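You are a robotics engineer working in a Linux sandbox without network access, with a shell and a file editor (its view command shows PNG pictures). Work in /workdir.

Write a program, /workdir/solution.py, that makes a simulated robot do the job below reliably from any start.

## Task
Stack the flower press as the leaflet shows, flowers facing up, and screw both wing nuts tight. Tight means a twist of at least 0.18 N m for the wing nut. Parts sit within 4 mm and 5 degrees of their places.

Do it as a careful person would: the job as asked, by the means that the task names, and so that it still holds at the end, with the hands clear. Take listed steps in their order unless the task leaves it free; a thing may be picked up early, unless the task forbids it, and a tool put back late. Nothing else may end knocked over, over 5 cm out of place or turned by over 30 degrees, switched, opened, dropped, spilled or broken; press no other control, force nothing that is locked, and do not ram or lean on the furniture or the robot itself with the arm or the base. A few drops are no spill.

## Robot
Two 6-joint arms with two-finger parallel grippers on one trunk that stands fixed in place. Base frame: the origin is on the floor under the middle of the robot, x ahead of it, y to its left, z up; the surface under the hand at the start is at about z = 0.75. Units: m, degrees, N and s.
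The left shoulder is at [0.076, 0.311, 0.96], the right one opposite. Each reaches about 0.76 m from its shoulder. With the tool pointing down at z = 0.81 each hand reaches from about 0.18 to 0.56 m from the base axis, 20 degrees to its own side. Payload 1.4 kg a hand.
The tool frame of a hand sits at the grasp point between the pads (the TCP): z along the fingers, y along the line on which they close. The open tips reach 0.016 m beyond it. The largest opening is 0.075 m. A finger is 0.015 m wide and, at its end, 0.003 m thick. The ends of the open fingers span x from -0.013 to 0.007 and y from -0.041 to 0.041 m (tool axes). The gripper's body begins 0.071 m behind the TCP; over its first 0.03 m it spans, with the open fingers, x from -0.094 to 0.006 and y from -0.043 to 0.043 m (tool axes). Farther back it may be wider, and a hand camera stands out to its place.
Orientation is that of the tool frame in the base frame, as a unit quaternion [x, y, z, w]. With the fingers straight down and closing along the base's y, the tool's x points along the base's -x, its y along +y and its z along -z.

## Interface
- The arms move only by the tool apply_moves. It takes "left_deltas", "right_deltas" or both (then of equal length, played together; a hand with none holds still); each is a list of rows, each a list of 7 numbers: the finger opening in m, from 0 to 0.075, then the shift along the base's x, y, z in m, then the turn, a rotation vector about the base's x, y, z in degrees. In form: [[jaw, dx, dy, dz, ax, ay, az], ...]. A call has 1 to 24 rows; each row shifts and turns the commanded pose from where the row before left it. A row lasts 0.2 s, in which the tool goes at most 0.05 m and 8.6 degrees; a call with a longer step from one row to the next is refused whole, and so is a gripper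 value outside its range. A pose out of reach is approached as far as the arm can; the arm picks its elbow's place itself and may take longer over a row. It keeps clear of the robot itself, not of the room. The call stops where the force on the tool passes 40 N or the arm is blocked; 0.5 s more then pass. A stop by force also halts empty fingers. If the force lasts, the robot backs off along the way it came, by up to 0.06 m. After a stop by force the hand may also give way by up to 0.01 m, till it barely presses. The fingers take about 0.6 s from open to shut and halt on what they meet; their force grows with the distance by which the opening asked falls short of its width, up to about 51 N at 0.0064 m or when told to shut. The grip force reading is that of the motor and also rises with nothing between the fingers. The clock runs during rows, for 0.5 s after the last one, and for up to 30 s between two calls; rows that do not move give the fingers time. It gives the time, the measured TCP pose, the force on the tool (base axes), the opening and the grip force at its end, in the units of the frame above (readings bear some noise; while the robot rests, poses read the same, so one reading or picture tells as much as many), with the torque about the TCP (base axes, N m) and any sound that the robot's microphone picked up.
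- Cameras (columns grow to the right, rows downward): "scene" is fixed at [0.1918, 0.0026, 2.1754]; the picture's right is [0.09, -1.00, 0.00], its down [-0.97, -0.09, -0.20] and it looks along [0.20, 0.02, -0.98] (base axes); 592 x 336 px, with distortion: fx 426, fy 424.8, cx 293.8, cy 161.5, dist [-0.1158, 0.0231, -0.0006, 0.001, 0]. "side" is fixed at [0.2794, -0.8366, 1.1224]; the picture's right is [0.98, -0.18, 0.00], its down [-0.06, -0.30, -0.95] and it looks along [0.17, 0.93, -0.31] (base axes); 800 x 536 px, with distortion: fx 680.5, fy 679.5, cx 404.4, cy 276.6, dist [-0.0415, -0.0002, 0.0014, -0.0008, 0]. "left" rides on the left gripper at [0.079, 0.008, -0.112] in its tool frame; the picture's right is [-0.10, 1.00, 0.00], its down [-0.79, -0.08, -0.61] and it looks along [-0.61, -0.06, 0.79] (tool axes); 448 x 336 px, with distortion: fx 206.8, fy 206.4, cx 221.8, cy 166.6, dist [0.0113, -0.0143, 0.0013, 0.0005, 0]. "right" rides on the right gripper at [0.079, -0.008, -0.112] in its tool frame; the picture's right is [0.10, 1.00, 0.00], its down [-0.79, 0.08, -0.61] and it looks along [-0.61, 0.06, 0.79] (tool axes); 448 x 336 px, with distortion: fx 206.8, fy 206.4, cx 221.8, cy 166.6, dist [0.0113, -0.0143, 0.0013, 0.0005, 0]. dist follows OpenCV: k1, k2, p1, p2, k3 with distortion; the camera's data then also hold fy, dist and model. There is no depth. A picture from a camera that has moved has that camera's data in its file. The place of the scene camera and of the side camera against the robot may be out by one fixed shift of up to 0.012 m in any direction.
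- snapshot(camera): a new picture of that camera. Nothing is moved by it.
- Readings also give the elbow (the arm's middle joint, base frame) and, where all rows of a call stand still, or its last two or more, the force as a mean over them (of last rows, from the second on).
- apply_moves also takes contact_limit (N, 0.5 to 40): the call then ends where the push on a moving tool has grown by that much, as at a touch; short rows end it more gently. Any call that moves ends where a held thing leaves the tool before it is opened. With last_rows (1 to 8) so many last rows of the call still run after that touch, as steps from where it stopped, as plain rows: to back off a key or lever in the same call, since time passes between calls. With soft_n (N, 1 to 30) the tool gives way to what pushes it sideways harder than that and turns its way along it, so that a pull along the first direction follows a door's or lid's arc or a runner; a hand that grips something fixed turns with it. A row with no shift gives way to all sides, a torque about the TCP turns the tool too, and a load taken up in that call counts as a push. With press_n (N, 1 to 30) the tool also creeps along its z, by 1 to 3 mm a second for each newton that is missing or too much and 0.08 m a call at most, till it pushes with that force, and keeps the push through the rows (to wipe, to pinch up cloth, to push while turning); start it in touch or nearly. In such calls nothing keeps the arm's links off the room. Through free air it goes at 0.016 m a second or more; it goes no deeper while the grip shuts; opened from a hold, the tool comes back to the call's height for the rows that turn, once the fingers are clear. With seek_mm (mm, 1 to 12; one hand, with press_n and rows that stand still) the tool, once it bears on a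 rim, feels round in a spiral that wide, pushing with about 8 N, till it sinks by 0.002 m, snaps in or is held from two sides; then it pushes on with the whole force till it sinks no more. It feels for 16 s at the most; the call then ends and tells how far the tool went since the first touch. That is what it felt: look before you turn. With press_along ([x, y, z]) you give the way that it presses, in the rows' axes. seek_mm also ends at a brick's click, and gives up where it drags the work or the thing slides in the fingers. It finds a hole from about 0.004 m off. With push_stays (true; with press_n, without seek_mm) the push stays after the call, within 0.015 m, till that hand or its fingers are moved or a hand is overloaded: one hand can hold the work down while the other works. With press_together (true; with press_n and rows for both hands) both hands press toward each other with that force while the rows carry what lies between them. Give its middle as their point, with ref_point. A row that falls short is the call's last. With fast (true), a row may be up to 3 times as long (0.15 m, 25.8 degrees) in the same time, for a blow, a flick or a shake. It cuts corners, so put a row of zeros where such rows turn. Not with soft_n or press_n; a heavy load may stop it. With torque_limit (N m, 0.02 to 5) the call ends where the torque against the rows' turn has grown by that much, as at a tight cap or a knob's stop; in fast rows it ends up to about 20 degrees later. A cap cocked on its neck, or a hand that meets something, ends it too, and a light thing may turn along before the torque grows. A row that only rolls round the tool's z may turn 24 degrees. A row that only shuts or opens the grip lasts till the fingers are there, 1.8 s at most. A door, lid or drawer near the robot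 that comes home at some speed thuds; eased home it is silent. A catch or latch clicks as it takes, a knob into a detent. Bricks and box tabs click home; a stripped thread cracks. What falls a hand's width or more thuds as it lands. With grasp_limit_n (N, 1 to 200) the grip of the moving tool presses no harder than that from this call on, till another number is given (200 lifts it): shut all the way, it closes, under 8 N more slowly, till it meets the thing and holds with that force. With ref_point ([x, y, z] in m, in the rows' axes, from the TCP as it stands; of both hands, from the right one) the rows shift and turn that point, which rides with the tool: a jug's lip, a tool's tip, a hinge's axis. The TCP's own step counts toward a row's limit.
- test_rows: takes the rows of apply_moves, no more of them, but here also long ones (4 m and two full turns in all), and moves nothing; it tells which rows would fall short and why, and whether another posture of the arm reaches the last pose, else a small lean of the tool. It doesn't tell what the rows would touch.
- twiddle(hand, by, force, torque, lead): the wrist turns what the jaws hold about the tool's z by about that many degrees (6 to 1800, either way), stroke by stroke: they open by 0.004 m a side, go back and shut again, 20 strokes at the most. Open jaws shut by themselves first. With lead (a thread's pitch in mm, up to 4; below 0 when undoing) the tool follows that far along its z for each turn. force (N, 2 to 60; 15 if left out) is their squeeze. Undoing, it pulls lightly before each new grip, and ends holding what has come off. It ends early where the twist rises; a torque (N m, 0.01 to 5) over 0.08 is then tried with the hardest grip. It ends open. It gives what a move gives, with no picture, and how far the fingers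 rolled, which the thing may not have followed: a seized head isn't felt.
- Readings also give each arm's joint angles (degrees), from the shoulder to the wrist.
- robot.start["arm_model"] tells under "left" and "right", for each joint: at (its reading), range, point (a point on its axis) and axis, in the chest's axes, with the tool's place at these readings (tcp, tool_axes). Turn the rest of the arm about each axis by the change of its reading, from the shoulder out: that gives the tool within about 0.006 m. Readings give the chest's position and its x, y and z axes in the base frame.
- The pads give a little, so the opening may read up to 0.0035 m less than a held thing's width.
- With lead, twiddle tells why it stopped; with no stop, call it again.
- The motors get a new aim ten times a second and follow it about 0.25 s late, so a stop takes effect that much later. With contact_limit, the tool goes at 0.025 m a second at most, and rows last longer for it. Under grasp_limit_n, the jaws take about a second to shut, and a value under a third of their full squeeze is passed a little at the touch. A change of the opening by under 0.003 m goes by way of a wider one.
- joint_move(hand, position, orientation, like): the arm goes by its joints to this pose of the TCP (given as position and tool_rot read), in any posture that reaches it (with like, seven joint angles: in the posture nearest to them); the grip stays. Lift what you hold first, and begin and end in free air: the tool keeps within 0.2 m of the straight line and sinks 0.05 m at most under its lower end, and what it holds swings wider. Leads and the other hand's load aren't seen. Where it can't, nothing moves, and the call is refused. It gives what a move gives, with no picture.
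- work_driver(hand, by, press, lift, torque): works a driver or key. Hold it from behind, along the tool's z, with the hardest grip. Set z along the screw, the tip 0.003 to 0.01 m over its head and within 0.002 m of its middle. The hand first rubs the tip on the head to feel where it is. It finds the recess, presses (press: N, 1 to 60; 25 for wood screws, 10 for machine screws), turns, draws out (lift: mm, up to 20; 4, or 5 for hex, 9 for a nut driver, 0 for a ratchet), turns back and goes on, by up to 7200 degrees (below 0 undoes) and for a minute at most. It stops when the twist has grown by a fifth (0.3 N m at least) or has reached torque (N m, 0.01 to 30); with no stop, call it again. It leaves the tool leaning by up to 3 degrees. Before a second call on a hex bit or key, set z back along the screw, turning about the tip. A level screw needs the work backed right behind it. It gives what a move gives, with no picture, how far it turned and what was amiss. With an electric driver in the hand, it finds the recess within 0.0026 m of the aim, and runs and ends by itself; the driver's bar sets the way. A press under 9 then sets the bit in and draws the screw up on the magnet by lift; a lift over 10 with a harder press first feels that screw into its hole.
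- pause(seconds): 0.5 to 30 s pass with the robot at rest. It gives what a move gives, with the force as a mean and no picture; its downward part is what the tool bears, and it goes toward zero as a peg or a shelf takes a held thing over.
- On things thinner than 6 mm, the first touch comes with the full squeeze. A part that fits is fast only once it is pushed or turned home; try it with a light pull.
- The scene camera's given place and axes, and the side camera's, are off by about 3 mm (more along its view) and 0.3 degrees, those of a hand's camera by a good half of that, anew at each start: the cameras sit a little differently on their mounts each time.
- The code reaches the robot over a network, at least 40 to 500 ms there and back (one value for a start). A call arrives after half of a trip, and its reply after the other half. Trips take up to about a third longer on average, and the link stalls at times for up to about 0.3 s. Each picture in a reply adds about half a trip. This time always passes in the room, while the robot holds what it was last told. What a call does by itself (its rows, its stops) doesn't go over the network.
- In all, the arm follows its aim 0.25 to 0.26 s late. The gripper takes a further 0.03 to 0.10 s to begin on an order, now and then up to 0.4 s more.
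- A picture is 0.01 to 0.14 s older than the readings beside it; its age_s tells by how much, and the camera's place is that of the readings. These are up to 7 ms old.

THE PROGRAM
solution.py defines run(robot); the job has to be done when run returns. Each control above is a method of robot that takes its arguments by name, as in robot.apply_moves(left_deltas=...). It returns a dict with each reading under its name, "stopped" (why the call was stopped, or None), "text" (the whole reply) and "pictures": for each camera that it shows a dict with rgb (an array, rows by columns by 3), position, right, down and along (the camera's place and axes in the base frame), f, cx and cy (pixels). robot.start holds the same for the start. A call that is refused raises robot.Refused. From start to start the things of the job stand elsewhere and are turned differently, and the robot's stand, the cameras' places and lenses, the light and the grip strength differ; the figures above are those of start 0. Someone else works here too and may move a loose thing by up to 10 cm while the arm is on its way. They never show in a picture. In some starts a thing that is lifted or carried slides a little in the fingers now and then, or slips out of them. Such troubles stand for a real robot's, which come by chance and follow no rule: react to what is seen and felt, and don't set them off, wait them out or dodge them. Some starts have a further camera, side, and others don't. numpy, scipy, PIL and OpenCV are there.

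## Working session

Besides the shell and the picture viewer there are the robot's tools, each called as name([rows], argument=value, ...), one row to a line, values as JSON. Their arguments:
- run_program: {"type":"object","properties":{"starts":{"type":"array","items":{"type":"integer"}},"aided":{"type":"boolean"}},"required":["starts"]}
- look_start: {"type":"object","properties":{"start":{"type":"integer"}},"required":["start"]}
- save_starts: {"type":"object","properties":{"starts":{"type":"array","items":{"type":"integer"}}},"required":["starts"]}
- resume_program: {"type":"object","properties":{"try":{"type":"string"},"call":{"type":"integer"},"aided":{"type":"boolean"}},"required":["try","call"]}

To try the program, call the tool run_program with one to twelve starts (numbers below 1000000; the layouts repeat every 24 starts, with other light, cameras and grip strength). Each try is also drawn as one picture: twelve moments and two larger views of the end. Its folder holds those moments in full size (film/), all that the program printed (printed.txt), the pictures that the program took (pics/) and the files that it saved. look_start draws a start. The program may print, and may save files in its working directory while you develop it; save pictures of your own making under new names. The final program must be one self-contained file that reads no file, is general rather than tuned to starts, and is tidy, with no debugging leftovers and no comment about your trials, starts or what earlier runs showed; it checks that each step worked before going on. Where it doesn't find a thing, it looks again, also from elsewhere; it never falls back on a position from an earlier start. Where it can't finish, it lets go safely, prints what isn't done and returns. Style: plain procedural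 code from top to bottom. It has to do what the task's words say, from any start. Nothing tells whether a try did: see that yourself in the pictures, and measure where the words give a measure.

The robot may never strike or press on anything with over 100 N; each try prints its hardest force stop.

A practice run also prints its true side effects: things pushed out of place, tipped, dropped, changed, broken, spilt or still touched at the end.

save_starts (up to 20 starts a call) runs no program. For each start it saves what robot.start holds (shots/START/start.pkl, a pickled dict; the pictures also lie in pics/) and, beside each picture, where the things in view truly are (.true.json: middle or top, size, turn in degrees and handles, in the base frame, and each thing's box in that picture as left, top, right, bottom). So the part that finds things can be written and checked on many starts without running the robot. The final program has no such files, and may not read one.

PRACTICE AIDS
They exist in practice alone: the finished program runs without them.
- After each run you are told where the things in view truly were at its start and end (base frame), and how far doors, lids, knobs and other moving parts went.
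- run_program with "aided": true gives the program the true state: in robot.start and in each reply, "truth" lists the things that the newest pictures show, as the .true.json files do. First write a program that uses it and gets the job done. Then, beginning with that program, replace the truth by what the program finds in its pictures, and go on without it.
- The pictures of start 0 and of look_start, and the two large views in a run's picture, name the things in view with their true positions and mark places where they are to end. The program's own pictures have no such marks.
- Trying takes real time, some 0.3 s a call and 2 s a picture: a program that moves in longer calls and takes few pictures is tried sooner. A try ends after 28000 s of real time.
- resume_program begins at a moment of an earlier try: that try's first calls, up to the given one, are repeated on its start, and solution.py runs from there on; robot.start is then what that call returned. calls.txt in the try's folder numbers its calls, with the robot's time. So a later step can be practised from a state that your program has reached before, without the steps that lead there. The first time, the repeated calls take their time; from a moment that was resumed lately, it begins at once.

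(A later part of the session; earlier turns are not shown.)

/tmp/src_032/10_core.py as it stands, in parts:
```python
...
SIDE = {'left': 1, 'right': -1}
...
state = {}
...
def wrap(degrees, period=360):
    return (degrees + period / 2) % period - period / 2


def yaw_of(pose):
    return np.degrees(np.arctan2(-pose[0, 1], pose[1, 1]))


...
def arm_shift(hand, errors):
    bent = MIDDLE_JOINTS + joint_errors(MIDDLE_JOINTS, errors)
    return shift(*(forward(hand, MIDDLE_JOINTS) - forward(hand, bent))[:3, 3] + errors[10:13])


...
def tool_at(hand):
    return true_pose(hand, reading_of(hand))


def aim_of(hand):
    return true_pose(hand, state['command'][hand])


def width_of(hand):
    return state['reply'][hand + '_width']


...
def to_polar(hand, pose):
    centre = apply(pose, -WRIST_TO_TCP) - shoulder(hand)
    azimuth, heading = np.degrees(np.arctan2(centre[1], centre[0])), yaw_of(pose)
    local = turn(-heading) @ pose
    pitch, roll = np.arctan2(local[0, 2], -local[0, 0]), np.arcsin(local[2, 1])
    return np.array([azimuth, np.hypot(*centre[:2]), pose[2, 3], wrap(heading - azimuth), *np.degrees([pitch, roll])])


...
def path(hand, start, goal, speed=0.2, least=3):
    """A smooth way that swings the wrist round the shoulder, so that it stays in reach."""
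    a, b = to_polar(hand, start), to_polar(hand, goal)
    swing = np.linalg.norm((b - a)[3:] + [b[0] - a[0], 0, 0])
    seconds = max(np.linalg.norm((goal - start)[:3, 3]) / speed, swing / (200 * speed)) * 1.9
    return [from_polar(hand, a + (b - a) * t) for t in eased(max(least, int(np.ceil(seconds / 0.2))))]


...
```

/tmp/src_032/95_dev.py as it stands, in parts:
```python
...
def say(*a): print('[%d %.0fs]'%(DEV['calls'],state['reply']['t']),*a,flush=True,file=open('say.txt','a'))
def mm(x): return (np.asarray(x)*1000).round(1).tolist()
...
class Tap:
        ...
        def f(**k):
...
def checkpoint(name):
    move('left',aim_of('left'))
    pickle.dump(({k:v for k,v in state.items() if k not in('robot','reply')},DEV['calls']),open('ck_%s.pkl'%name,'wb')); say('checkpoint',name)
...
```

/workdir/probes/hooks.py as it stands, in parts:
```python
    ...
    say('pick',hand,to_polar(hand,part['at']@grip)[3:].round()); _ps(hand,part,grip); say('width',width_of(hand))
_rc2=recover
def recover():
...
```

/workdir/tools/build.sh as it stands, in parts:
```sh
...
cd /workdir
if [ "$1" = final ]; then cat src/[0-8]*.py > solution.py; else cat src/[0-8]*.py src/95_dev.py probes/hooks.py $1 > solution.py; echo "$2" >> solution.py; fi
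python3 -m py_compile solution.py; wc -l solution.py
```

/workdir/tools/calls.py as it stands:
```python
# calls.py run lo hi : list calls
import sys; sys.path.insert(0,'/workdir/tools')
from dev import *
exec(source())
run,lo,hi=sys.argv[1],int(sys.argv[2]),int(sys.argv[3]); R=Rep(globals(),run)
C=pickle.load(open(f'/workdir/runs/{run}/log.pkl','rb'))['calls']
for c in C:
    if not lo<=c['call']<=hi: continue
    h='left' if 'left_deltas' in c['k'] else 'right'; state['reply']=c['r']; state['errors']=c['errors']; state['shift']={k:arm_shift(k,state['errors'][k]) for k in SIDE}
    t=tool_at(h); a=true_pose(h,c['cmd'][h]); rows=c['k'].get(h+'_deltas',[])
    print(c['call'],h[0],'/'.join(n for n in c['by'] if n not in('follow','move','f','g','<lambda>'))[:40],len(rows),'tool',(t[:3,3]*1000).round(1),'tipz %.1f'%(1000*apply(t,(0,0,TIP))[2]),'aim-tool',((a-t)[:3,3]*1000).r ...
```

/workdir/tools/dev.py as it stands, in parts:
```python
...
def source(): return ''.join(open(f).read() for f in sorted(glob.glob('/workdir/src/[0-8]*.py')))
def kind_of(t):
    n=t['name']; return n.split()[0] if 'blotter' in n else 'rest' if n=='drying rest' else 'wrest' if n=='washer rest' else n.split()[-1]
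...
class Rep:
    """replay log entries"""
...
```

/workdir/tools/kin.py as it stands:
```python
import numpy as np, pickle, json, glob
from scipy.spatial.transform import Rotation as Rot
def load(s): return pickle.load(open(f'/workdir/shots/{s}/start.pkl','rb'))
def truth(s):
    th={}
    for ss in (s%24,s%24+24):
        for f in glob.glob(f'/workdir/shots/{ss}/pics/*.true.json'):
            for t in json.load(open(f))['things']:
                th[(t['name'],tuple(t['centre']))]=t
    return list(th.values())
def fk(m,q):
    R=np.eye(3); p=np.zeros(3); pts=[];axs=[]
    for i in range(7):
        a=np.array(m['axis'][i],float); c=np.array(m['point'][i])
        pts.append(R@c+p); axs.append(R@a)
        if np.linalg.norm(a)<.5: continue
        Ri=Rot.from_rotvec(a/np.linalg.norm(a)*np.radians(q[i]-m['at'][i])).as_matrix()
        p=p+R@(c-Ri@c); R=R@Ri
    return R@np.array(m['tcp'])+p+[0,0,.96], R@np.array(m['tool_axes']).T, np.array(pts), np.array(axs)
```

View /workdir/view/a.png

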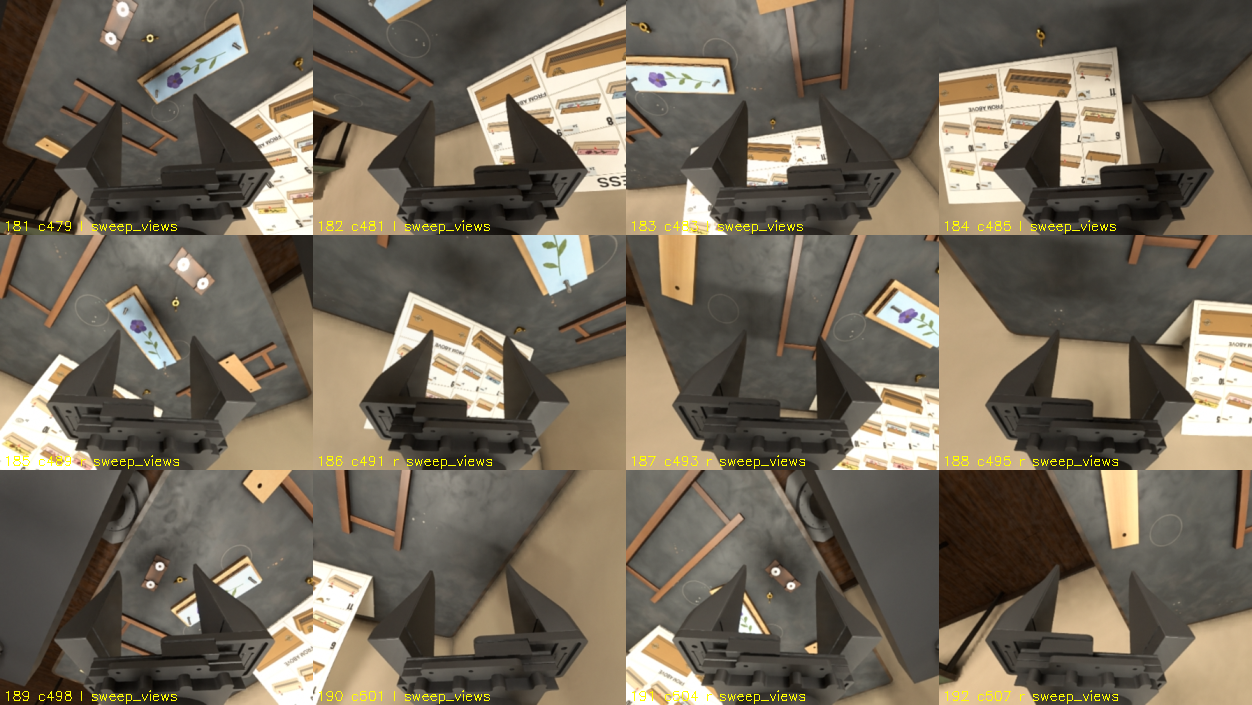

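```bash
cd /workdir && grep -n drag runs/032_start3[78]/say.txt | awk 'NR<4 || /start38/' | head -8; grep -l drag runs/03[02]*/say.txt; for s in 31 33 35 36 39 40 41; do grep -B1 -A1 drag runs/032_start$s/say.txt | cut -c1-100; done; python3 tools/calls.py 032_start38 284 300 | cut -c1-220
```

```text
runs/032_start37/say.txt:49:[250 560s] drag yellow [-56.1, 21.4]
runs/032_start37/say.txt:51:[262 592s] drag yellow [-51.2, 20.1]
runs/032_start37/say.txt:53:[274 623s] drag yellow [-46.6, 18.1]
runs/032_start38/say.txt:45:[244 519s] drag yellow [-173.0, 49.7]
runs/032_start38/say.txt:47:[257 554s] drag yellow [-177.6, 51.8]
runs/032_start38/say.txt:49:[270 589s] drag yellow [-177.4, 52.3]
runs/032_start38/say.txt:51:[282 622s] drag yellow [-182.6, 52.5]
runs/032_start38/say.txt:53:[303 666s] drag yellow [-182.6, 52.6]
runs/030_start0/say.txt
runs/030_start1/say.txt
runs/030_start2/say.txt
runs/030_start3/say.txt
runs/030_start4/say.txt
runs/030_start5/say.txt
runs/032_start31/say.txt
runs/032_start35/say.txt
runs/032_start36/say.txt
runs/032_start37/say.txt
runs/032_start38/say.txt
runs/032_start39/say.txt
runs/032_start40/say.txt
[382 719s] plan left spacer r 0.614 score -1001.2 [105.  10.  -0.]
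[382 719s] drag spacer [-174.9, -5.7]
[394 749s] plan left spacer r 0.454 score -1.2 [-87.  10.   0.]
[252 588s] plan right yellow r 0.581 score -1000.0 [87. -0. -0.]
[252 588s] drag yellow [-134.8, 37.8]
[265 622s] plan right yellow r 0.468 score 0.0 [88. -0. -0.]
--
[390 867s] plan left spacer r 0.599 score -1000.0 [104.   0.  -0.]
[390 867s] drag spacer [-158.2, -24.0]
[402 899s] plan left spacer r 0.465 score 0.0 [-78.   0.  -0.]
[238 510s] plan right yellow r 0.576 score -1001.0 [94. -0. -0.]
[238 510s] drag yellow [-74.1, -11.3]
[250 542s] plan right yellow r 0.514 score -1.0 [94. -0. -0.]
--
[379 775s] plan left spacer r 0.582 score -30.2 [90. 20. -8.]
[379 775s] drag spacer [-139.4, 13.3]
[391 805s] plan left spacer r 0.461 score -1.2 [89. 10. -0.]
--
[618 1242s] small right nut ('0.96', [692.0, -22.0, 758.0], 150, [0.0, -0.0, -8.5, -2.0])
[621 1250s] drag nut [-73.2, -32.2]
[632 1280s] small right nut ('0.96', [691.0, -20.5, 758.0], 162, [1.0, 0.5, -8.5, -3.0])
[635 1288s] drag nut [-73.1, -32.4]
[646 1318s] small right nut None
[246 519s] plan right yellow r 0.587 score -1001.2 [101.  10.  -0.]
[246 519s] drag yellow [-144.9, 4.6]
[259 553s] plan right yellow r 0.459 score -1.2 [-93.  10.   0.]
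--
[384 778s] plan left spacer r 0.582 score -10.8 [-82.  20.   8.]
[384 778s] drag spacer [-143.8, -42.7]
[396 808s] plan left spacer r 0.452 score -1.2 [-73.  10.   0.]
[249 584s] plan right yellow r 0.630 score -1003.6 [88. 30. -0.]
[249 584s] drag yellow [-180.0, 2.6]
[262 622s] plan right yellow r 0.500 score -3.6 [85. 30. -0.]
--
[410 934s] plan left spacer r 0.556 score -19.8 [80. 10. -4.]
[410 934s] drag spacer [-119.1, 14.9]
[421 963s] plan left spacer r 0.464 score 0.0 [77.  0. -0.]
284 r travel/drag/drag/pull_closer/stack_part 8 tool [ 720.2 -388.   813.3] tipz 802.6 aim-tool [-2.4  0.5 -7.6] yaw 71.2 [  0.8 -48.2] w 0.0000 F [-0.1, -0.4, 0.4] 
285 r steer/trim/drag/drag/pull_closer 4 tool [ 716.9 -387.   792.6] tipz 781.9 aim-tool [-1.1 -0.1 -7.4] yaw 72.2 [  0.  -48.1] w 0.0000 F [-0.1, -0.8, 0.3] 
286 r steer/trim/drag/drag/pull_closer 4 tool [ 715.4 -386.9  785.2] tipz 774.4 aim-tool [ 1.1 -0.6 -3.9] yaw 72.4 [ -0.1 -47.6] w 0.0000 F [-1.6, -0.1, 0.4] 
287 r steer/trim/drag/drag/pull_closer 4 tool [ 717.3 -387.3  787.4] tipz 776.7 aim-tool [ 1.  -0.7 -4.1] yaw 72.1 [  0.1 -48.1] w 0.0000 F [-2.2, 0.2, 0.3] 
288 r drag/drag/pull_closer/stack_part/run 6 tool [ 723.8 -388.3  776.8] tipz 766.4 aim-tool [ -5.    0.1 -18.2] yaw 71.8 [  0.7 -49.7] w 0.0000 F [-2.3, -0.4, 2.7] 
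289 r drag/drag/pull_closer/stack_part/run/run 24 tool [ 593.5 -349.7  765.3] tipz 754.8 aim-tool [-57.3  13.9  -6.6] yaw 72.2 [  0.5 -49.1] w 0.0000 F [3.3, 0.3, -0.6] 
290 r drag/drag/pull_closer/stack_part/run/run 9 tool [ 541.4 -336.6  765.4] tipz 755.0 aim-tool [-5.2  0.8 -6.8] yaw 72.1 [  0.6 -49.2] w 0.0000 F [2.7, 0.9, -0.4] 
291 r drag/drag/pull_closer/stack_part/run 4 tool [ 535.5 -335.   765.3] tipz 754.8 aim-tool [-5.6  1.  -6.7] yaw 72.2 [  0.5 -49.1] w 0.0000 F [2.4, -0.6, 0.1] 
292 r drag/drag/pull_closer/stack_part/run 4 tool [ 534.5 -334.4  765. ] tipz 754.5 aim-tool [-4.8  0.5 -6.4] yaw 72.3 [  0.3 -49.2] w 0.0000 F [-1.1, -0.3, 0.5] 
293 r drag/drag/pull_closer/stack_part/run 6 tool [ 532.5 -334.6  813.3] tipz 802.8 aim-tool [2.  0.2 1.6] yaw 72.3 [  0.2 -48.6] w 0.0000 F [-0.2, 0.6, -1.2] 
294 l recover/recover/run/run/<module>/_run_co 3 tool [224.5 413.2 995.5] tipz 979.5 aim-tool [ 0.4 -0.1 -1.8] yaw 10.2 [ 0.1 -0.2] w 0.0700 F [-0.9, 0.3, -0.1] 
295 l set_jaw/recover/recover/run/run/<module> 1 tool [224.4 413.  996.5] tipz 980.5 aim-tool [ 0.5  0.1 -2.8] yaw 10.2 [ 0.1 -0.2] w 0.0747 F [-0.5, -0.2, -0.7] 
296 l recover/recover/run/run/<module>/_run_co 3 tool [224.4 413.  996.6] tipz 980.6 aim-tool [ 0.5  0.  -2.9] yaw 10.2 [ 0.1 -0.2] w 0.0747 F [-0.4, -0.7, 0.2] 
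297 r recover/recover/run/run/<module>/_run_co 3 tool [ 532.1 -334.2  812.9] tipz 802.3 aim-tool [ 0.4 -0.4  0.4] yaw 72.3 [  0.2 -48.5] w 0.0000 F [1.3, 0.9, -1.6] 
298 r set_jaw/recover/recover/run/run/<module> 1 tool [ 530.2 -335.2  811.8] tipz 801.0 aim-tool [2.3 0.6 1.6] yaw 72.4 [  0.  -47.9] w 0.0137 F [-2.6, -1.2, 0.7] 
299 r recover/recover/run/run/<module>/_run_co 6 tool [ 530.  -334.3  870.4] tipz 859.7 aim-tool [ 2.5 -0.3  2.9] yaw 72.2 [  0.2 -47.9] w 0.0137 F [0.4, -0.3, -1.0] 
300 r travel/park/survey/find_base/run 24 tool [ 177.  -463.   989.9] tipz 973.9 aim-tool [-0.9  1.1  0.1] yaw -28.9 [-0.1 -0.6] w 0.0137 F [-1.3, -0.1, -1.4] 
```

View /workdir/runs/032_start38/film.png

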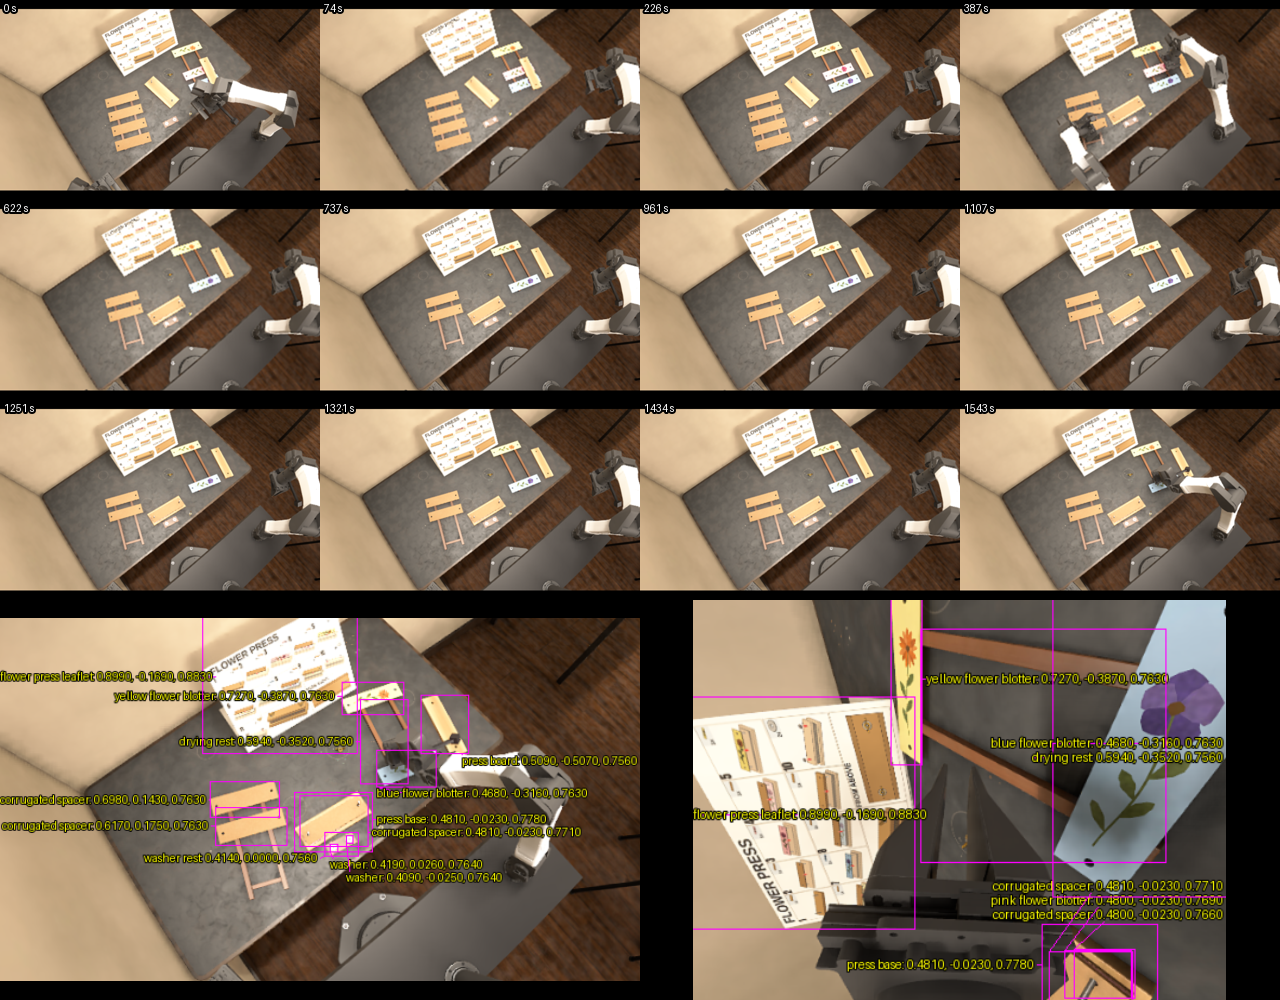

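```bash
cd /workdir && python3 tools/calls.py 032_start37 251 259 | cut -c1-220;  python3 tools/calls.py 032_start40 250 259 | cut -c1-220; python3 tools/calls.py 032_start31 383 391 | cut -c1-220; ls runs/032_start38/film runs/032_start38
```

```text
251 r travel/drag/drag/pull_closer/stack_part 24 tool [ 740.5 -401.9  867.2] tipz 857.4 aim-tool [ 23.8   7.3 -62.8] yaw -85.0 [ 0.4 52.1] w 0.0001 F [-10.1, 2.7, 0.4] 
252 r travel/drag/drag/pull_closer/stack_part 10 tool [ 763.4 -395.6  806.4] tipz 797.0 aim-tool [ 0.8  1.  -2. ] yaw -87.2 [ 0.2 53.7] w 0.0001 F [-3.4, 1.8, 0.3] 
253 r steer/trim/drag/drag/pull_closer 4 tool [ 765.7 -395.5  791.5] tipz 782.1 aim-tool [-0.7  1.7 -3.1] yaw -87.1 [ 0.4 54. ] w 0.0001 F [-3.3, 1.1, 1.0] 
254 r steer/trim/drag/drag/pull_closer 4 tool [ 764.6 -395.4  786.7] tipz 777.3 aim-tool [-0.8  2.3 -2.4] yaw -87.1 [ 0.4 54. ] w 0.0001 F [-0.6, 0.6, -0.1] 
255 r drag/drag/pull_closer/stack_part/run 6 tool [ 770.8 -395.6  775.5] tipz 766.5 aim-tool [ -7.3   3.2 -16.5] yaw -87.1 [ 0.3 56. ] w 0.0001 F [2.7, -1.1, 1.2] 
256 r drag/drag/pull_closer/stack_part/run/run 11 tool [ 713.3 -375.9  765.8] tipz 756.9 aim-tool [-5.9  4.9 -6.9] yaw -88.3 [-0.6 55.8] w 0.0001 F [8.8, -1.4, -2.1] 
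257 r drag/drag/pull_closer/stack_part/run 4 tool [ 707.4 -373.2  764.8] tipz 755.8 aim-tool [-5.3  4.3 -5.8] yaw -88.4 [-0.7 55.8] w 0.0001 F [2.1, -1.3, -0.3] 
258 r drag/drag/pull_closer/stack_part/run 4 tool [ 707.4 -373.2  764.8] tipz 755.8 aim-tool [-5.3  4.3 -5.8] yaw -88.4 [-0.7 55.8] w 0.0001 F [2.7, -1.1, 0.5] 
259 r drag/drag/pull_closer/stack_part/run 6 tool [ 707.3 -373.6  808.9] tipz 799.8 aim-tool [0.2 0.4 6. ] yaw -88.6 [-0.8 55.4] w 0.0001 F [0.9, -0.2, -0.4] 
250 r travel/drag/drag/pull_closer/stack_part 24 tool [ 642.8 -227.7  873.9] tipz 860.5 aim-tool [ 21.3  73.3 -65.8] yaw 83.2 [  0.  -32.7] w 0.0000 F [8.3, 2.6, 1.0] 
251 r travel/drag/drag/pull_closer/stack_part 12 tool [ 664.1 -156.8  814. ] tipz 800.9 aim-tool [-0.1  2.4 -5.9] yaw 93.2 [ -0.2 -35.3] w 0.0000 F [-1.3, -0.7, 0.8] 
252 r steer/trim/drag/drag/pull_closer 4 tool [ 664.3 -154.1  794.6] tipz 781.6 aim-tool [-0.3  1.6 -5.6] yaw 93.2 [  0.3 -35.2] w 0.0000 F [-3.7, -1.9, 0.1] 
253 r steer/trim/drag/drag/pull_closer 4 tool [ 664.  -154.3  790. ] tipz 776.9 aim-tool [-0.2  1.6 -4.6] yaw 93.6 [ -0.  -35.1] w 0.0000 F [-0.8, -1.0, 1.5] 
254 r drag/drag/pull_closer/stack_part/run 6 tool [ 668.8 -152.6  776.1] tipz 763.2 aim-tool [ -5.   -0.2 -15.6] yaw 93.4 [  0.3 -36.2] w 0.0000 F [-0.5, 0.2, 2.4] 
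255 r drag/drag/pull_closer/stack_part/run/run 24 tool [ 543.7 -148.1  777.9] tipz 765.5 aim-tool [-59.9  -2.1 -17.4] yaw 93.1 [  0.4 -39.1] w 0.0000 F [4.2, 2.4, 0.9] 
256 r drag/drag/pull_closer/stack_part/run/run 7 tool [ 502.2 -146.4  778. ] tipz 765.6 aim-tool [-18.4  -3.9 -17.5] yaw 93.2 [  0.3 -39.3] w 0.0000 F [2.7, 0.1, 1.9] 
257 r drag/drag/pull_closer/stack_part/run 6 tool [ 474.4 -150.   765.4] tipz 752.5 aim-tool [-8.7 -0.  -4.9] yaw 93.3 [ -0.1 -36.3] w 0.0000 F [1.4, 0.2, -0.8] 
258 r drag/drag/pull_closer/stack_part/run 4 tool [ 474.3 -150.   765.4] tipz 752.6 aim-tool [-8.6 -0.  -4.9] yaw 93.3 [ -0.1 -36.3] w 0.0000 F [2.2, 1.0, 0.3] 
259 r drag/drag/pull_closer/stack_part/run 6 tool [ 472.1 -152.1  811.8] tipz 798.9 aim-tool [2.2 2.1 3.6] yaw 93.5 [ -0.4 -35.8] w 0.0000 F [-0.1, -0.1, -1.1] 
383 l travel/drag/drag/pull_closer/stack_part 24 tool [659.7 225.9 861.4] tipz 848.4 aim-tool [  0.3  -0.3 -53.3] yaw 72.7 [ -0.1 -35.1] w 0.0000 F [-5.2, 0.3, -1.0] 
384 l travel/drag/drag/pull_closer/stack_part 5 tool [660.3 225.7 811.3] tipz 798.3 aim-tool [-0.3 -0.1 -3.2] yaw 72.6 [ -0.  -35.3] w 0.0000 F [2.4, -0.5, 1.0] 
385 l steer/trim/drag/drag/pull_closer 4 tool [660.6 225.2 795.3] tipz 782.2 aim-tool [-0.9  0.3 -4.1] yaw 72.6 [ -0.  -35.3] w 0.0000 F [-0.1, 0.5, 0.0] 
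386 l steer/trim/drag/drag/pull_closer 4 tool [659.4 224.6 790.4] tipz 777.3 aim-tool [-0.1  1.2 -3.4] yaw 72.9 [ -0.  -34.9] w 0.0000 F [-1.9, -0.1, 0.2] 
387 l drag/drag/pull_closer/stack_part/run 6 tool [666.5 223.2 777.7] tipz 764.8 aim-tool [ -6.6   3.5 -16. ] yaw 72.5 [  0.4 -36.7] w 0.0000 F [4.7, 0.5, 0.4] 
388 l drag/drag/pull_closer/stack_part/run/run 24 tool [546.8 222.4 777.6] tipz 765.3 aim-tool [-61.8  -1.3 -15.9] yaw 73.3 [  0.6 -39.8] w 0.0000 F [4.0, 0.1, 0.5] 
389 l drag/drag/pull_closer/stack_part/run/run 7 tool [505.9 220.8 777.6] tipz 765.2 aim-tool [-21.    0.3 -15.9] yaw 73.5 [  0.4 -39.6] w 0.0000 F [2.5, -0.1, 0.7] 
390 l drag/drag/pull_closer/stack_part/run 6 tool [485.9 220.7 777.4] tipz 765.0 aim-tool [-21.9  -0.4 -15.7] yaw 73.0 [  0.7 -39.5] w 0.0000 F [2.3, 0.5, 1.9] 
391 l drag/drag/pull_closer/stack_part/run 4 tool [485.7 220.6 777.3] tipz 765.0 aim-tool [-22.5  -0.3 -15.6] yaw 73.1 [  0.6 -39.6] w 0.0000 F [2.3, 1.1, 2.1] 
runs/032_start38:
calls.txt
film
film.png
log.pkl
pics
printed.txt
say.txt
solution.py

runs/032_start38/film:
00_0s.png
01_74s.png
02_226s.png
03_387s.png
04_622s.png
05_737s.png
06_961s.png
07_1107s.png
08_1251s.png
09_1321s.png
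10_1434s.png
11_1543s.png
```

```bash
cd /workdir && echo 35; grep -E "touch|TROUBLE|STOP|pick|width|small" runs/032_start35/say.txt | cut -c1-150 | tail -n 52 | head -n 36; echo 41; grep -E "TROUBLE|STOP|stroke|tight|touch" runs/032_start41/say.txt | cut -c1-175 | tail -n 46 | awk 'NR%2==0 || /STOP|TROUBLE/'
```

```text
35
[560 1243s] small right washer ('1.48', [360.2, -171.5, 764.0], 154, [1.3, -1.5, -1.0, 88.0])
[562 1247s] small right washer ('1.43', [360.5, -171.2, 764.0], 154, [1.5, -1.2, -1.0, 88.0])
[562 1247s] pick right [-44.   0.   0.]
[564 1252s] small right washer ('1.13', [360.8, -171.0, 764.0], 154, [1.8, -1.0, -1.0, 88.0])
[571 1264s] small right washer ('1.29', [360.5, -170.7, 764.0], 154, [1.5, -0.7, -1.0, 88.0])
[576 1273s] width 0.0187
[598 1315s] small right nut ('0.96', [417.5, -57.0, 758.0], 150, [1.5, -2.0, -8.5, 1.0])
[598 1315s] pick right [-59.   0.   0.]
[600 1322s] small right nut ('0.92', [419.0, -57.0, 758.0], 150, [3.0, -2.0, -8.5, 1.0])
[608 1334s] small right nut ('0.92', [418.5, -56.5, 758.0], 150, [2.5, -1.5, -8.5, 1.0])
[613 1343s] width 0.0127
[778 1773s] STOP stopped in row 3 (right hand): the torque grew by the amount asked; the commanded pose is now the measured one
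[805 1824s] small left nut ('0.90', [626.0, 64.0, 758.0], 102, [3.0, -3.0, -8.5, -6.0])
[808 1831s] pick left [-52.  42.   0.]
[811 1841s] small left nut ('0.94', [624.0, 63.5, 758.0], 108, [1.0, -3.5, -8.5, 0.0])
[818 1852s] small left nut ('0.95', [625.0, 64.5, 758.0], 108, [2.0, -2.5, -8.5, 0.0])
[824 1863s] width 0.0125
[854 1926s] small left nut ('0.89', [628.5, 67.0, 758.0], 102, [3.5, 0.0, -8.5, -6.0])
[856 1929s] small left nut ('0.88', [630.5, 66.5, 758.0], 102, [5.5, -0.5, -8.5, -6.0])
[859 1937s] pick left [-52.  42.   0.]
[862 1947s] small left nut ('0.97', [626.5, 64.5, 758.0], 108, [1.5, -2.5, -8.5, 0.0])
[870 1960s] small left nut ('0.97', [626.5, 65.5, 758.0], 108, [1.5, -1.5, -8.5, 0.0])
[876 1970s] width 0.0128
[906 2033s] small left nut ('0.92', [629.0, 65.0, 758.0], 108, [3.0, -2.0, -8.5, 1.0])
[911 2048s] small right nut None
[916 2063s] small left nut ('0.94', [628.0, 63.0, 758.0], 108, [2.0, -4.0, -8.5, 1.0])
[919 2070s] pick left [-56.  42.   0.]
[922 2081s] small left nut ('0.97', [628.5, 63.0, 758.0], 108, [2.5, -4.0, -8.5, 1.0])
[929 2092s] small left nut ('0.96', [628.5, 64.0, 758.0], 108, [2.5, -3.0, -8.5, 1.0])
[936 2104s] width 0.0129
[961 2159s] small left nut ('0.87', [622.5, 65.0, 758.0], 108, [3.5, -2.0, -8.5, 1.0])
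[963 2163s] small left nut ('0.90', [622.5, 65.5, 758.0], 102, [3.5, -1.5, -8.5, -5.0])
[966 2171s] pick left [-64.  46.   0.]
[969 2181s] small left nut ('0.95', [620.5, 64.5, 758.0], 108, [1.5, -2.5, -8.5, 1.0])
[976 2192s] small left nut ('0.97', [620.5, 64.5, 758.0], 108, [1.5, -2.5, -8.5, 1.0])
[982 2202s] width 0.0124
41
[726 1625s] STOP stopped in row 3 (right hand): the torque grew by the amount asked; the commanded pose is now the measured one
[794 1739s] STOP stopped in row 2 (right hand): the torque grew by the amount asked; the commanded pose is now the measured one
[817 1791s] STOP stopped in row 2 (right hand): the torque grew by the amount asked; the commanded pose is now the measured one
[843 1840s] STOP stopped in row 2 (right hand): the torque grew by the amount asked; the commanded pose is now the measured one
[894 1928s] STOP stopped in row 3 (right hand): the torque grew by the amount asked; the commanded pose is now the measured one
[925 1989s] STOP stopped in row 3 (right hand): the torque grew by the amount asked; the commanded pose is now the measured one
[952 2044s] STOP stopped in row 2 (right hand): the torque grew by the amount asked; the commanded pose is now the measured one
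[985 2110s] STOP stopped in row 2 (right hand): the torque grew by the amount asked; the commanded pose is now the measured one
[1011 2165s] STOP stopped in row 2 (right hand): the torque grew by the amount asked; the commanded pose is now the measured one
[1036 2218s] STOP stopped in row 2 (right hand): the torque grew by the amount asked; the commanded pose is now the measured one
[1048 2236s] STOP stopped in row 3 (right hand): the force on the tool passed its limit at 40 N (the readings are from after the stop); the commanded pose is now the measured 
[1073 2286s] STOP stopped in row 3 (right hand): the torque grew by the amount asked; the commanded pose is now the measured one
[1100 2343s] STOP stopped in row 3 (right hand): the torque grew by the amount asked; the commanded pose is now the measured one
[1106 2352s] STOP stopped in row 3 (right hand): the force on the tool passed its limit at 40 N (the readings are from after the stop); the commanded pose is now the measured 
[1131 2404s] STOP stopped in row 2 (right hand): the torque grew by the amount asked; the commanded pose is now the measured one
[1175 2482s] STOP stopped in row 2 (right hand): the torque grew by the amount asked; the commanded pose is now the measured one
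[1201 2539s] STOP stopped in row 2 (right hand): the torque grew by the amount asked; the commanded pose is now the measured one
[1208 2550s] STOP stopped in row 3 (right hand): the force on the tool passed its limit at 40 N (the readings are from after the stop); the commanded pose is now the measured 
[1233 2600s] STOP stopped in row 2 (right hand): the torque grew by the amount asked; the commanded pose is now the measured one
[1264 2662s] STOP stopped in row 2 (right hand): the torque grew by the amount asked; the commanded pose is now the measured one
[1291 2718s] STOP stopped in row 2 (right hand): the torque grew by the amount asked; the commanded pose is now the measured one
[1321 2780s] STOP stopped in row 2 (right hand): the torque grew by the amount asked; the commanded pose is now the measured one
[1355 2849s] STOP stopped in row 3 (right hand): the torque grew by the amount asked; the commanded pose is now the measured one
[1385 2910s] STOP stopped in row 2 (right hand): the torque grew by the amount asked; the commanded pose is now the measured one
[1413 2966s] STOP stopped in row 2 (right hand): the torque grew by the amount asked; the commanded pose is now the measured one
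[1435 3016s] STOP stopped in row 2 (right hand): the torque grew by the amount asked; the commanded pose is now the measured one
[1460 3071s] STOP stopped in row 2 (right hand): the torque grew by the amount asked; the commanded pose is now the measured one
[1469 3085s] STOP stopped in row 3 (right hand): the force on the tool passed its limit at 40 N (the readings are from after the stop); the commanded pose is now the measured 
[1494 3135s] STOP stopped in row 2 (right hand): the torque grew by the amount asked; the commanded pose is now the measured one
[1521 3193s] STOP stopped in row 2 (right hand): the torque grew by the amount asked; the commanded pose is now the measured one
[1546 3248s] STOP stopped in row 3 (right hand): the torque grew by the amount asked; the commanded pose is now the measured one
```

```bash
cd /workdir && grep -E "stroke|tight " runs/032_start41/say.txt | cut -c1-330 | sed -n '1,16p;24,27p'; python3 tools/calls.py 032_start35 824 838 | cut -c1-200
```

```text
824 l rise/pick_small/pick_small/fetch_nut/put 6 tool [620.   72.8 806.2] tipz 794.2 aim-tool [1.1 0.1 6.5] yaw -68.3 [41.5 -0.7] w 0.0125 F [4.0, -1.0, -0.1] 
825 l travel/put_down/fetch_nut/put_on_nut/scr 24 tool [307.9  25.8 855.7] tipz 843.8 aim-tool [ -0.5   0.4 -15.4] yaw 0.0 [42.   0.2] w 0.0125 F [0.6, -1.5, -0.8] 
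826 l travel/put_down/fetch_nut/put_on_nut/scr 6 tool [307.8  26.6 843.9] tipz 832.1 aim-tool [-0.4 -0.4 -3.6] yaw 0.1 [42.4 -0.2] w 0.0125 F [0.2, -0.3, 0.6] 
827 l touch_down/put_down/fetch_nut/put_on_nut 4 tool [307.7  26.7 844. ] tipz 832.1 aim-tool [-0.3 -0.4 -9.7] yaw 0.1 [42.3 -0.2] w 0.0125 F [0.3, -0.1, 0.5] 
828 l steer/trim/touch_down/put_down/fetch_nut 4 tool [307.7  26.8 843.9] tipz 832.0 aim-tool [ -0.5  -0.9 -20.5] yaw 0.1 [42.3 -0.2] w 0.0125 F [-0.9, 0.1, 0.5] 
829 l touch_down/put_down/fetch_nut/put_on_nut 4 tool [307.7  26.8 843.9] tipz 832.0 aim-tool [ -0.5  -0.9 -34.5] yaw 0.1 [42.3 -0.2] w 0.0125 F [0.4, 0.7, 0.4] 
830 l rise/recover/recover/run/run 6 tool [306.4  28.6 888.4] tipz 876.5 aim-tool [  0.8  -2.7 -29.1] yaw 0.0 [42.1  0.4] w 0.0125 F [0.8, 0.3, -2.1] 
831 l travel/put_down/recover/recover/run 24 tool [619.1  73.8 867.3] tipz 855.3 aim-tool [  2.6  -1.2 -72. ] yaw -67.6 [41.6 -1. ] w 0.0125 F [4.7, -1.2, 1.0] 
832 l travel/put_down/recover/recover/run 5 tool [622.1  74.2 830.1] tipz 818.2 aim-tool [ -0.4  -1.6 -34.8] yaw -67.5 [42.2 -0.1] w 0.0125 F [2.3, -0.5, -0.1] 
834 l touch_down/put_down/recover/recover/run 4 tool [622.4  72.5 792.8] tipz 780.9 aim-tool [-0.6  0.  -3.5] yaw -67.8 [42.2  0. ] w 0.0125 F [1.0, 0.1, 0.8] 
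835 l steer/trim/touch_down/put_down/recover 4 tool [621.   73.1 785.1] tipz 773.2 aim-tool [ 0.2 -0.5 -1.8] yaw -67.9 [42.1 -0. ] w 0.0125 F [-0.4, 0.0, -0.7] 
836 l touch_down/put_down/recover/recover/run 4 tool [621.6  73.2 773.1] tipz 761.2 aim-tool [-0.4 -0.7 -3.8] yaw -67.9 [42.1  0.2] w 0.0125 F [-0.8, 0.4, 1.3] 
837 l touch_down/put_down/recover/recover/run 4 tool [621.4  72.9 766.1] tipz 754.3 aim-tool [-0.2 -0.3 -2.8] yaw -67.9 [42.1  0. ] w 0.0125 F [-0.7, 0.0, 0.7] 
838 l touch_down/put_down/recover/recover/run 4 tool [622.8  70.6 765.8] tipz 754.0 aim-tool [-1.6  1.9 -8.4] yaw -68.1 [42.5  0.5] w 0.0125 F [4.2, -1.0, -0.5] 
```

```bash
cd /workdir && python3 - <<'EOF'
s=open('probes/hooks.py').read()
i=s.index('_rc2=recover')
s=s[:i]+'''def truth_line(*kinds): return [(t['centre'],t['yaw']) for t in DEV['truth'] or [] if kind_of(t) in kinds and (t['centre'][2]>.79 or kind_of(t)=='base')]
_stroke=stroke
def stroke(side,force):
    n=state['nuts'][side]; hand=n['hand']; z0=tool_at(hand)[2,3]; o=_stroke(side,force); r=state['reply']
    say('stroke',o,'z',mm([z0,tool_at(hand)[2,3],n['height']]),'yaw',round(wrap(yaw_of(tool_at(hand))-n['middle'])),'M',r[hand+'_moment'],'F',r[hand+'_wrist_force'],'w',width_of(hand),truth_line('nut','base')); return o
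_tg=tighten
def tighten(side):
    n=state['nuts'][side]; hand=n['hand']; c=len(CALLS); o=_tg(side)
    say('tight',o,[x['r'][hand+'_moment'][2] for x in CALLS[c:]],'F',state['reply'][hand+'_wrist_force'],truth_line('nut','base')); return o
def stepper(f):
    def g(*a):
        f(*a)
        DEV['n']=DEV.get('n',0)+1; checkpoint('%02d'%DEV['n'])
    return g
get_ready,free_the_blotters,place_base,check_top,put_on_washer,screw_down=map(stepper,(get_ready,free_the_blotters,place_base,check_top,put_on_washer,screw_down))
_td=touch_down
def touch_down(hand,touch):
    z=state['errors'][hand][12]; _td(hand,touch); say('touch',hand,'excess',mm(z-state['errors'][hand][12]),'lag',mm((tool_at(hand)-aim_of(hand))[:3,3]))
_rc=recover
def recover():
    say('TROUBLE',sys.exc_info()[1]); DEV['troubles']=DEV.get('troubles',0)+1
    if DEV['calls']>1400 or DEV['troubles']>DEV.get('most',5): raise KeyboardInterrupt
    _rc()
'''
open('probes/hooks.py','w').write(s)
EOF
cat > /tmp/g3.py <<'EOF'
import sys; sys.path.insert(0,'/workdir/tools')
from dev import *
exec(source())
run=sys.argv[1]; R=Rep(globals(),run); D=pickle.load(open(f'/workdir/runs/{run}/log.pkl','rb')); C=D['calls']
ev=[]; cur=None
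for c in C:
    k='tighten' if 'tighten' in c['by'] else 'stroke' if 'stroke' in c['by'] else None
    h='left' if 'left_deltas' in c['k'] else 'right'
    if k and (not cur or cur[0]!=k): cur=[k,c['call'],h,[],[],[]]; ev.append(cur)
    if not k: cur=None; continue
    state['reply']=c['r']; state['errors']=c['errors']; state['shift']={k:arm_shift(k,state['errors'][k]) for k in SIDE}
    cur[3].append(c['r'][h+'_moment'][2]); cur[4].append(c['r'][h+'_wrist_force']); cur[5].append(tool_at(h))
for k,c,h,M,F,T in ev[:int(sys.argv[2])]:
    e=[e for e in D['log'] if e['call']<c and e['truth']][-1]
    print(c,k,h[0],'yaw %.0f>%.0f'%(yaw_of(T[0]),yaw_of(T[-1])),'pitch %.0f'%to_polar(h,T[0])[4],M if k=='tighten' else M[-1],F[0],F[-1],[(t['centre'],t['yaw']) for t in e['truth'] if kind_of(t) in('nut','base') and (t['centre'][2]>.77)])
EOF
python3 /tmp/g3.py 032_start41 34 | cut -c1-330
```

```text
579 stroke r yaw 126>-54 pitch -0 0.03 [-0.2, -0.8, 4.5] [1.3, -0.9, 6.4] [([0.39, -0.003, 0.778], 70.0), ([0.362, -0.083, 0.811], 125.0)]
590 stroke r yaw 126>-54 pitch 0 0.1 [-0.3, -1.5, 11.6] [2.2, 2.9, 11.7] [([0.39, -0.003, 0.778], 70.0), ([0.362, -0.083, 0.81], -55.0)]
601 stroke r yaw 126>-54 pitch 0 0.09 [-0.8, -0.9, 11.7] [3.4, 0.6, 12.4] [([0.391, -0.003, 0.778], 70.0), ([0.362, -0.083, 0.81], 125.0)]
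612 stroke r yaw 126>-54 pitch 0 0.05 [0.3, -0.1, 11.7] [2.7, 1.1, 11.8] [([0.391, -0.002, 0.778], 70.0), ([0.362, -0.083, 0.809], -55.0)]
624 stroke r yaw 126>-54 pitch 0 0.1 [-1.6, -1.5, 11.7] [3.1, 1.2, 11.4] [([0.391, -0.002, 0.778], 71.0), ([0.363, -0.082, 0.809], 126.0)]
636 stroke r yaw 126>-54 pitch 1 0.09 [-1.0, -0.1, 11.2] [1.9, 0.3, 11.9] [([0.392, -0.002, 0.778], 71.0), ([0.363, -0.082, 0.808], -54.0)]
648 stroke r yaw 126>-54 pitch 0 0.07 [-0.5, 0.4, 11.9] [2.5, -1.5, 12.7] [([0.392, -0.002, 0.778], 71.0), ([0.363, -0.082, 0.808], 126.0)]
661 stroke r yaw 126>-54 pitch 0 0.1 [-1.6, -1.6, 12.3] [-1.3, -2.8, 12.9] [([0.393, 0.0, 0.778], 71.0), ([0.365, -0.081, 0.807], -54.0)]
674 stroke r yaw 126>-54 pitch 0 0.05 [-2.3, -1.1, 11.3] [2.8, 0.6, 14.2] [([0.393, 0.0, 0.778], 71.0), ([0.365, -0.08, 0.807], 127.0)]
687 stroke r yaw 126>-54 pitch 0 0.07 [0.3, -0.1, 10.7] [-1.8, -1.5, 10.9] [([0.394, 0.001, 0.778], 71.0), ([0.366, -0.079, 0.806], -53.0)]
699 stroke r yaw 126>-54 pitch 0 0.09 [-0.4, -0.2, 11.8] [3.5, 0.0, 11.1] [([0.394, 0.002, 0.778], 71.0), ([0.366, -0.079, 0.806], 127.0)]
711 stroke r yaw 138>-53 pitch 0 0.12 [-2.5, -1.7, 10.9] [2.0, -0.3, 11.3] [([0.395, 0.003, 0.778], 71.0), ([0.367, -0.078, 0.805], -53.0)]
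725 stroke r yaw 128>124 pitch 0 0.0 [-1.9, -1.0, 11.4] [1.7, 1.0, 1.0] [([0.396, 0.003, 0.778], 71.0), ([0.368, -0.077, 0.805], 114.0)]
727 tighten r yaw 124>-52 pitch -0 [0.06, 0.2, 0.2, 0.23, 0.26, 0.27, 0.3, 0.38, 0.34, 0.3, 0.28, 0.21, 0.2, 0.16, 0.12, 0.04, 0.07, 0.16, 0.31, 0.21, 0.22, 0.06, 0.1, 0.13, 0.09, 0.16, 0.1, 0.06, 0.12, 0.12, 0.08, 0.13, 0.17, 0.16, 0.21, 0.16, 0.18, 0.15, 0.17, 0.16, 0.16, 0.17, 0.19, 0.23, 0.21, 0.18] [0.0, -1.3, 24.9] [2.5, 0
793 stroke r yaw -24>-24 pitch 1 -0.03 [2.7, 0.2, 11.8] [-4.4, -3.5, 1.3] [([0.395, 0.002, 0.778], 70.0), ([0.366, -0.078, 0.805], -33.0)]
795 tighten r yaw -24>-53 pitch 1 [0.02, 0.16, 0.19, 0.15, 0.15, 0.06, 0.03, 0.05, 0.15] [-0.6, 0.8, 25.5] [-0.4, -0.5, 23.5] [([0.395, 0.002, 0.778], 70.0), ([0.366, -0.078, 0.805], -33.0)]
816 stroke r yaw -24>-24 pitch -0 0.0 [-2.0, -1.3, 13.2] [-1.1, -1.0, 0.1] [([0.388, 0.004, 0.778], 75.0), ([0.366, -0.078, 0.805], -32.0)]
818 tighten r yaw -24>-52 pitch 0 [0.04, 0.21, 0.21, 0.1, 0.08, 0.05, 0.04, 0.19, 0.23] [-0.4, -0.7, 24.8] [0.4, -0.3, 23.5] [([0.388, 0.004, 0.778], 75.0), ([0.366, -0.078, 0.805], -32.0)]
842 stroke r yaw 66>64 pitch 0 -0.01 [-0.8, 0.0, 4.2] [2.5, 0.9, 0.6] [([0.375, 0.005, 0.778], 82.0), ([0.364, -0.08, 0.805], 64.0)]
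844 tighten r yaw 64>-53 pitch -0 [0.0, 0.1, 0.13, 0.09, 0.06, 0.04, 0.0, 0.03, 0.18, 0.23, 0.15, 0.18, 0.18, 0.18, 0.25, 0.2, 0.13, 0.14, 0.11, 0.08, 0.11, 0.12, 0.15, 0.11, 0.13, 0.16, 0.13, 0.14, 0.12, 0.19, 0.19] [-0.4, 0.7, 30.6] [0.8, -0.2, 22.8] [([0.375, 0.005, 0.778], 82.0), ([0.364, -0.08, 0.805], 64.0)]
893 stroke r yaw 6>3 pitch 0 -0.07 [-0.6, -0.2, 7.3] [-2.6, -1.4, -0.2] [([0.369, 0.004, 0.778], 86.0), ([0.363, -0.081, 0.805], 6.0)]
895 tighten r yaw 3>-53 pitch 1 [0.02, 0.2, 0.34, 0.36, 0.28, 0.23, 0.12, 0.11, 0.12, 0.14, 0.14, 0.16, 0.14, 0.17, 0.21, 0.21] [-0.8, -0.2, 19.8] [0.2, 0.6, 25.0] [([0.369, 0.004, 0.778], 86.0), ([0.363, -0.081, 0.805], 6.0)]
924 stroke r yaw -1>-5 pitch -0 0.0 [-0.2, -1.0, 16.0] [-1.3, -0.7, -0.3] [([0.366, 0.001, 0.778], 87.0), ([0.361, -0.084, 0.805], -2.0)]
926 tighten r yaw -5>-53 pitch 0 [0.02, 0.32, 0.35, 0.39, 0.35, 0.29, 0.26, 0.29, 0.29, 0.35, 0.34, 0.16, 0.14, 0.1] [-0.8, -0.3, 28.9] [1.0, 2.6, 22.8] [([0.366, 0.001, 0.778], 87.0), ([0.361, -0.084, 0.805], -2.0)]
951 stroke r yaw 18>15 pitch -0 -0.09 [1.1, -0.9, 15.0] [-1.2, -0.5, -1.0] [([0.364, -0.001, 0.778], 89.0), ([0.363, -0.086, 0.805], 19.0)]
953 tighten r yaw 15>-53 pitch 0 [-0.08, 0.08, 0.29, 0.38, 0.38, 0.28, 0.09, 0.11, 0.12, 0.14, 0.15, 0.13, 0.19, 0.13, 0.13, 0.15, 0.14, 0.07, 0.15] [0.3, 0.3, 28.1] [1.8, 1.9, 23.7] [([0.364, -0.001, 0.778], 89.0), ([0.363, -0.086, 0.805], 19.0)]
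984 stroke r yaw -12>-13 pitch -0 0.12 [-1.4, -1.4, 8.2] [-1.0, -0.4, 0.2] [([0.354, -0.003, 0.778], 98.0), ([0.365, -0.087, 0.805], -13.0)]
986 tighten r yaw -13>-53 pitch 0 [0.03, 0.26, 0.22, 0.11, 0.14, 0.17, 0.16, 0.2, 0.15, 0.12, 0.16, 0.16] [-1.4, 0.2, 20.4] [2.3, 1.4, 24.3] [([0.354, -0.003, 0.778], 98.0), ([0.365, -0.087, 0.805], -13.0)]
1010 stroke r yaw -12>-14 pitch 0 0.07 [0.1, 0.5, 15.0] [-2.2, -1.3, 0.3] [([0.359, -0.006, 0.778], 94.0), ([0.364, -0.091, 0.805], -13.0)]
1012 tighten r yaw -14>-53 pitch 0 [0.02, 0.19, 0.24, 0.25, 0.31, 0.21, 0.19, 0.12, 0.16, 0.16, 0.15, 0.1] [0.2, -1.4, 29.6] [2.1, 0.6, 23.3] [([0.359, -0.006, 0.778], 94.0), ([0.364, -0.091, 0.805], -13.0)]
1035 stroke r yaw -12>-13 pitch 0 0.05 [-0.3, 0.7, 16.7] [-1.7, -0.3, -0.4] [([0.366, -0.009, 0.778], 89.0), ([0.365, -0.094, 0.805], -13.0)]
1037 tighten r yaw -13>-50 pitch 0 [0.06, 0.31, 0.42, 0.44, 0.47, 0.46, 0.36, 0.32, 0.32, 0.47, 0.35, 0.08] [-1.0, 0.8, 27.5] [1.4, 1.3, 0.1] [([0.366, -0.009, 0.778], 89.0), ([0.365, -0.094, 0.805], -13.0)]
1072 stroke r yaw -1>-10 pitch 0 0.11 [-0.5, 1.2, 13.2] [-1.9, -0.8, 0.0] [([0.373, -0.011, 0.778], 85.0), ([0.365, -0.096, 0.805], 1.0)]
1074 tighten r yaw -10>-53 pitch 1 [-0.02, 0.29, 0.31, 0.13, 0.13, 0.14, 0.1, 0.11, 0.11, 0.13, 0.14, 0.15, 0.14] [-0.8, -0.2, 20.3] [-0.2, 2.0, 23.0] [([0.373, -0.011, 0.778], 85.0), ([0.365, -0.096, 0.805], 1.0)]
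```

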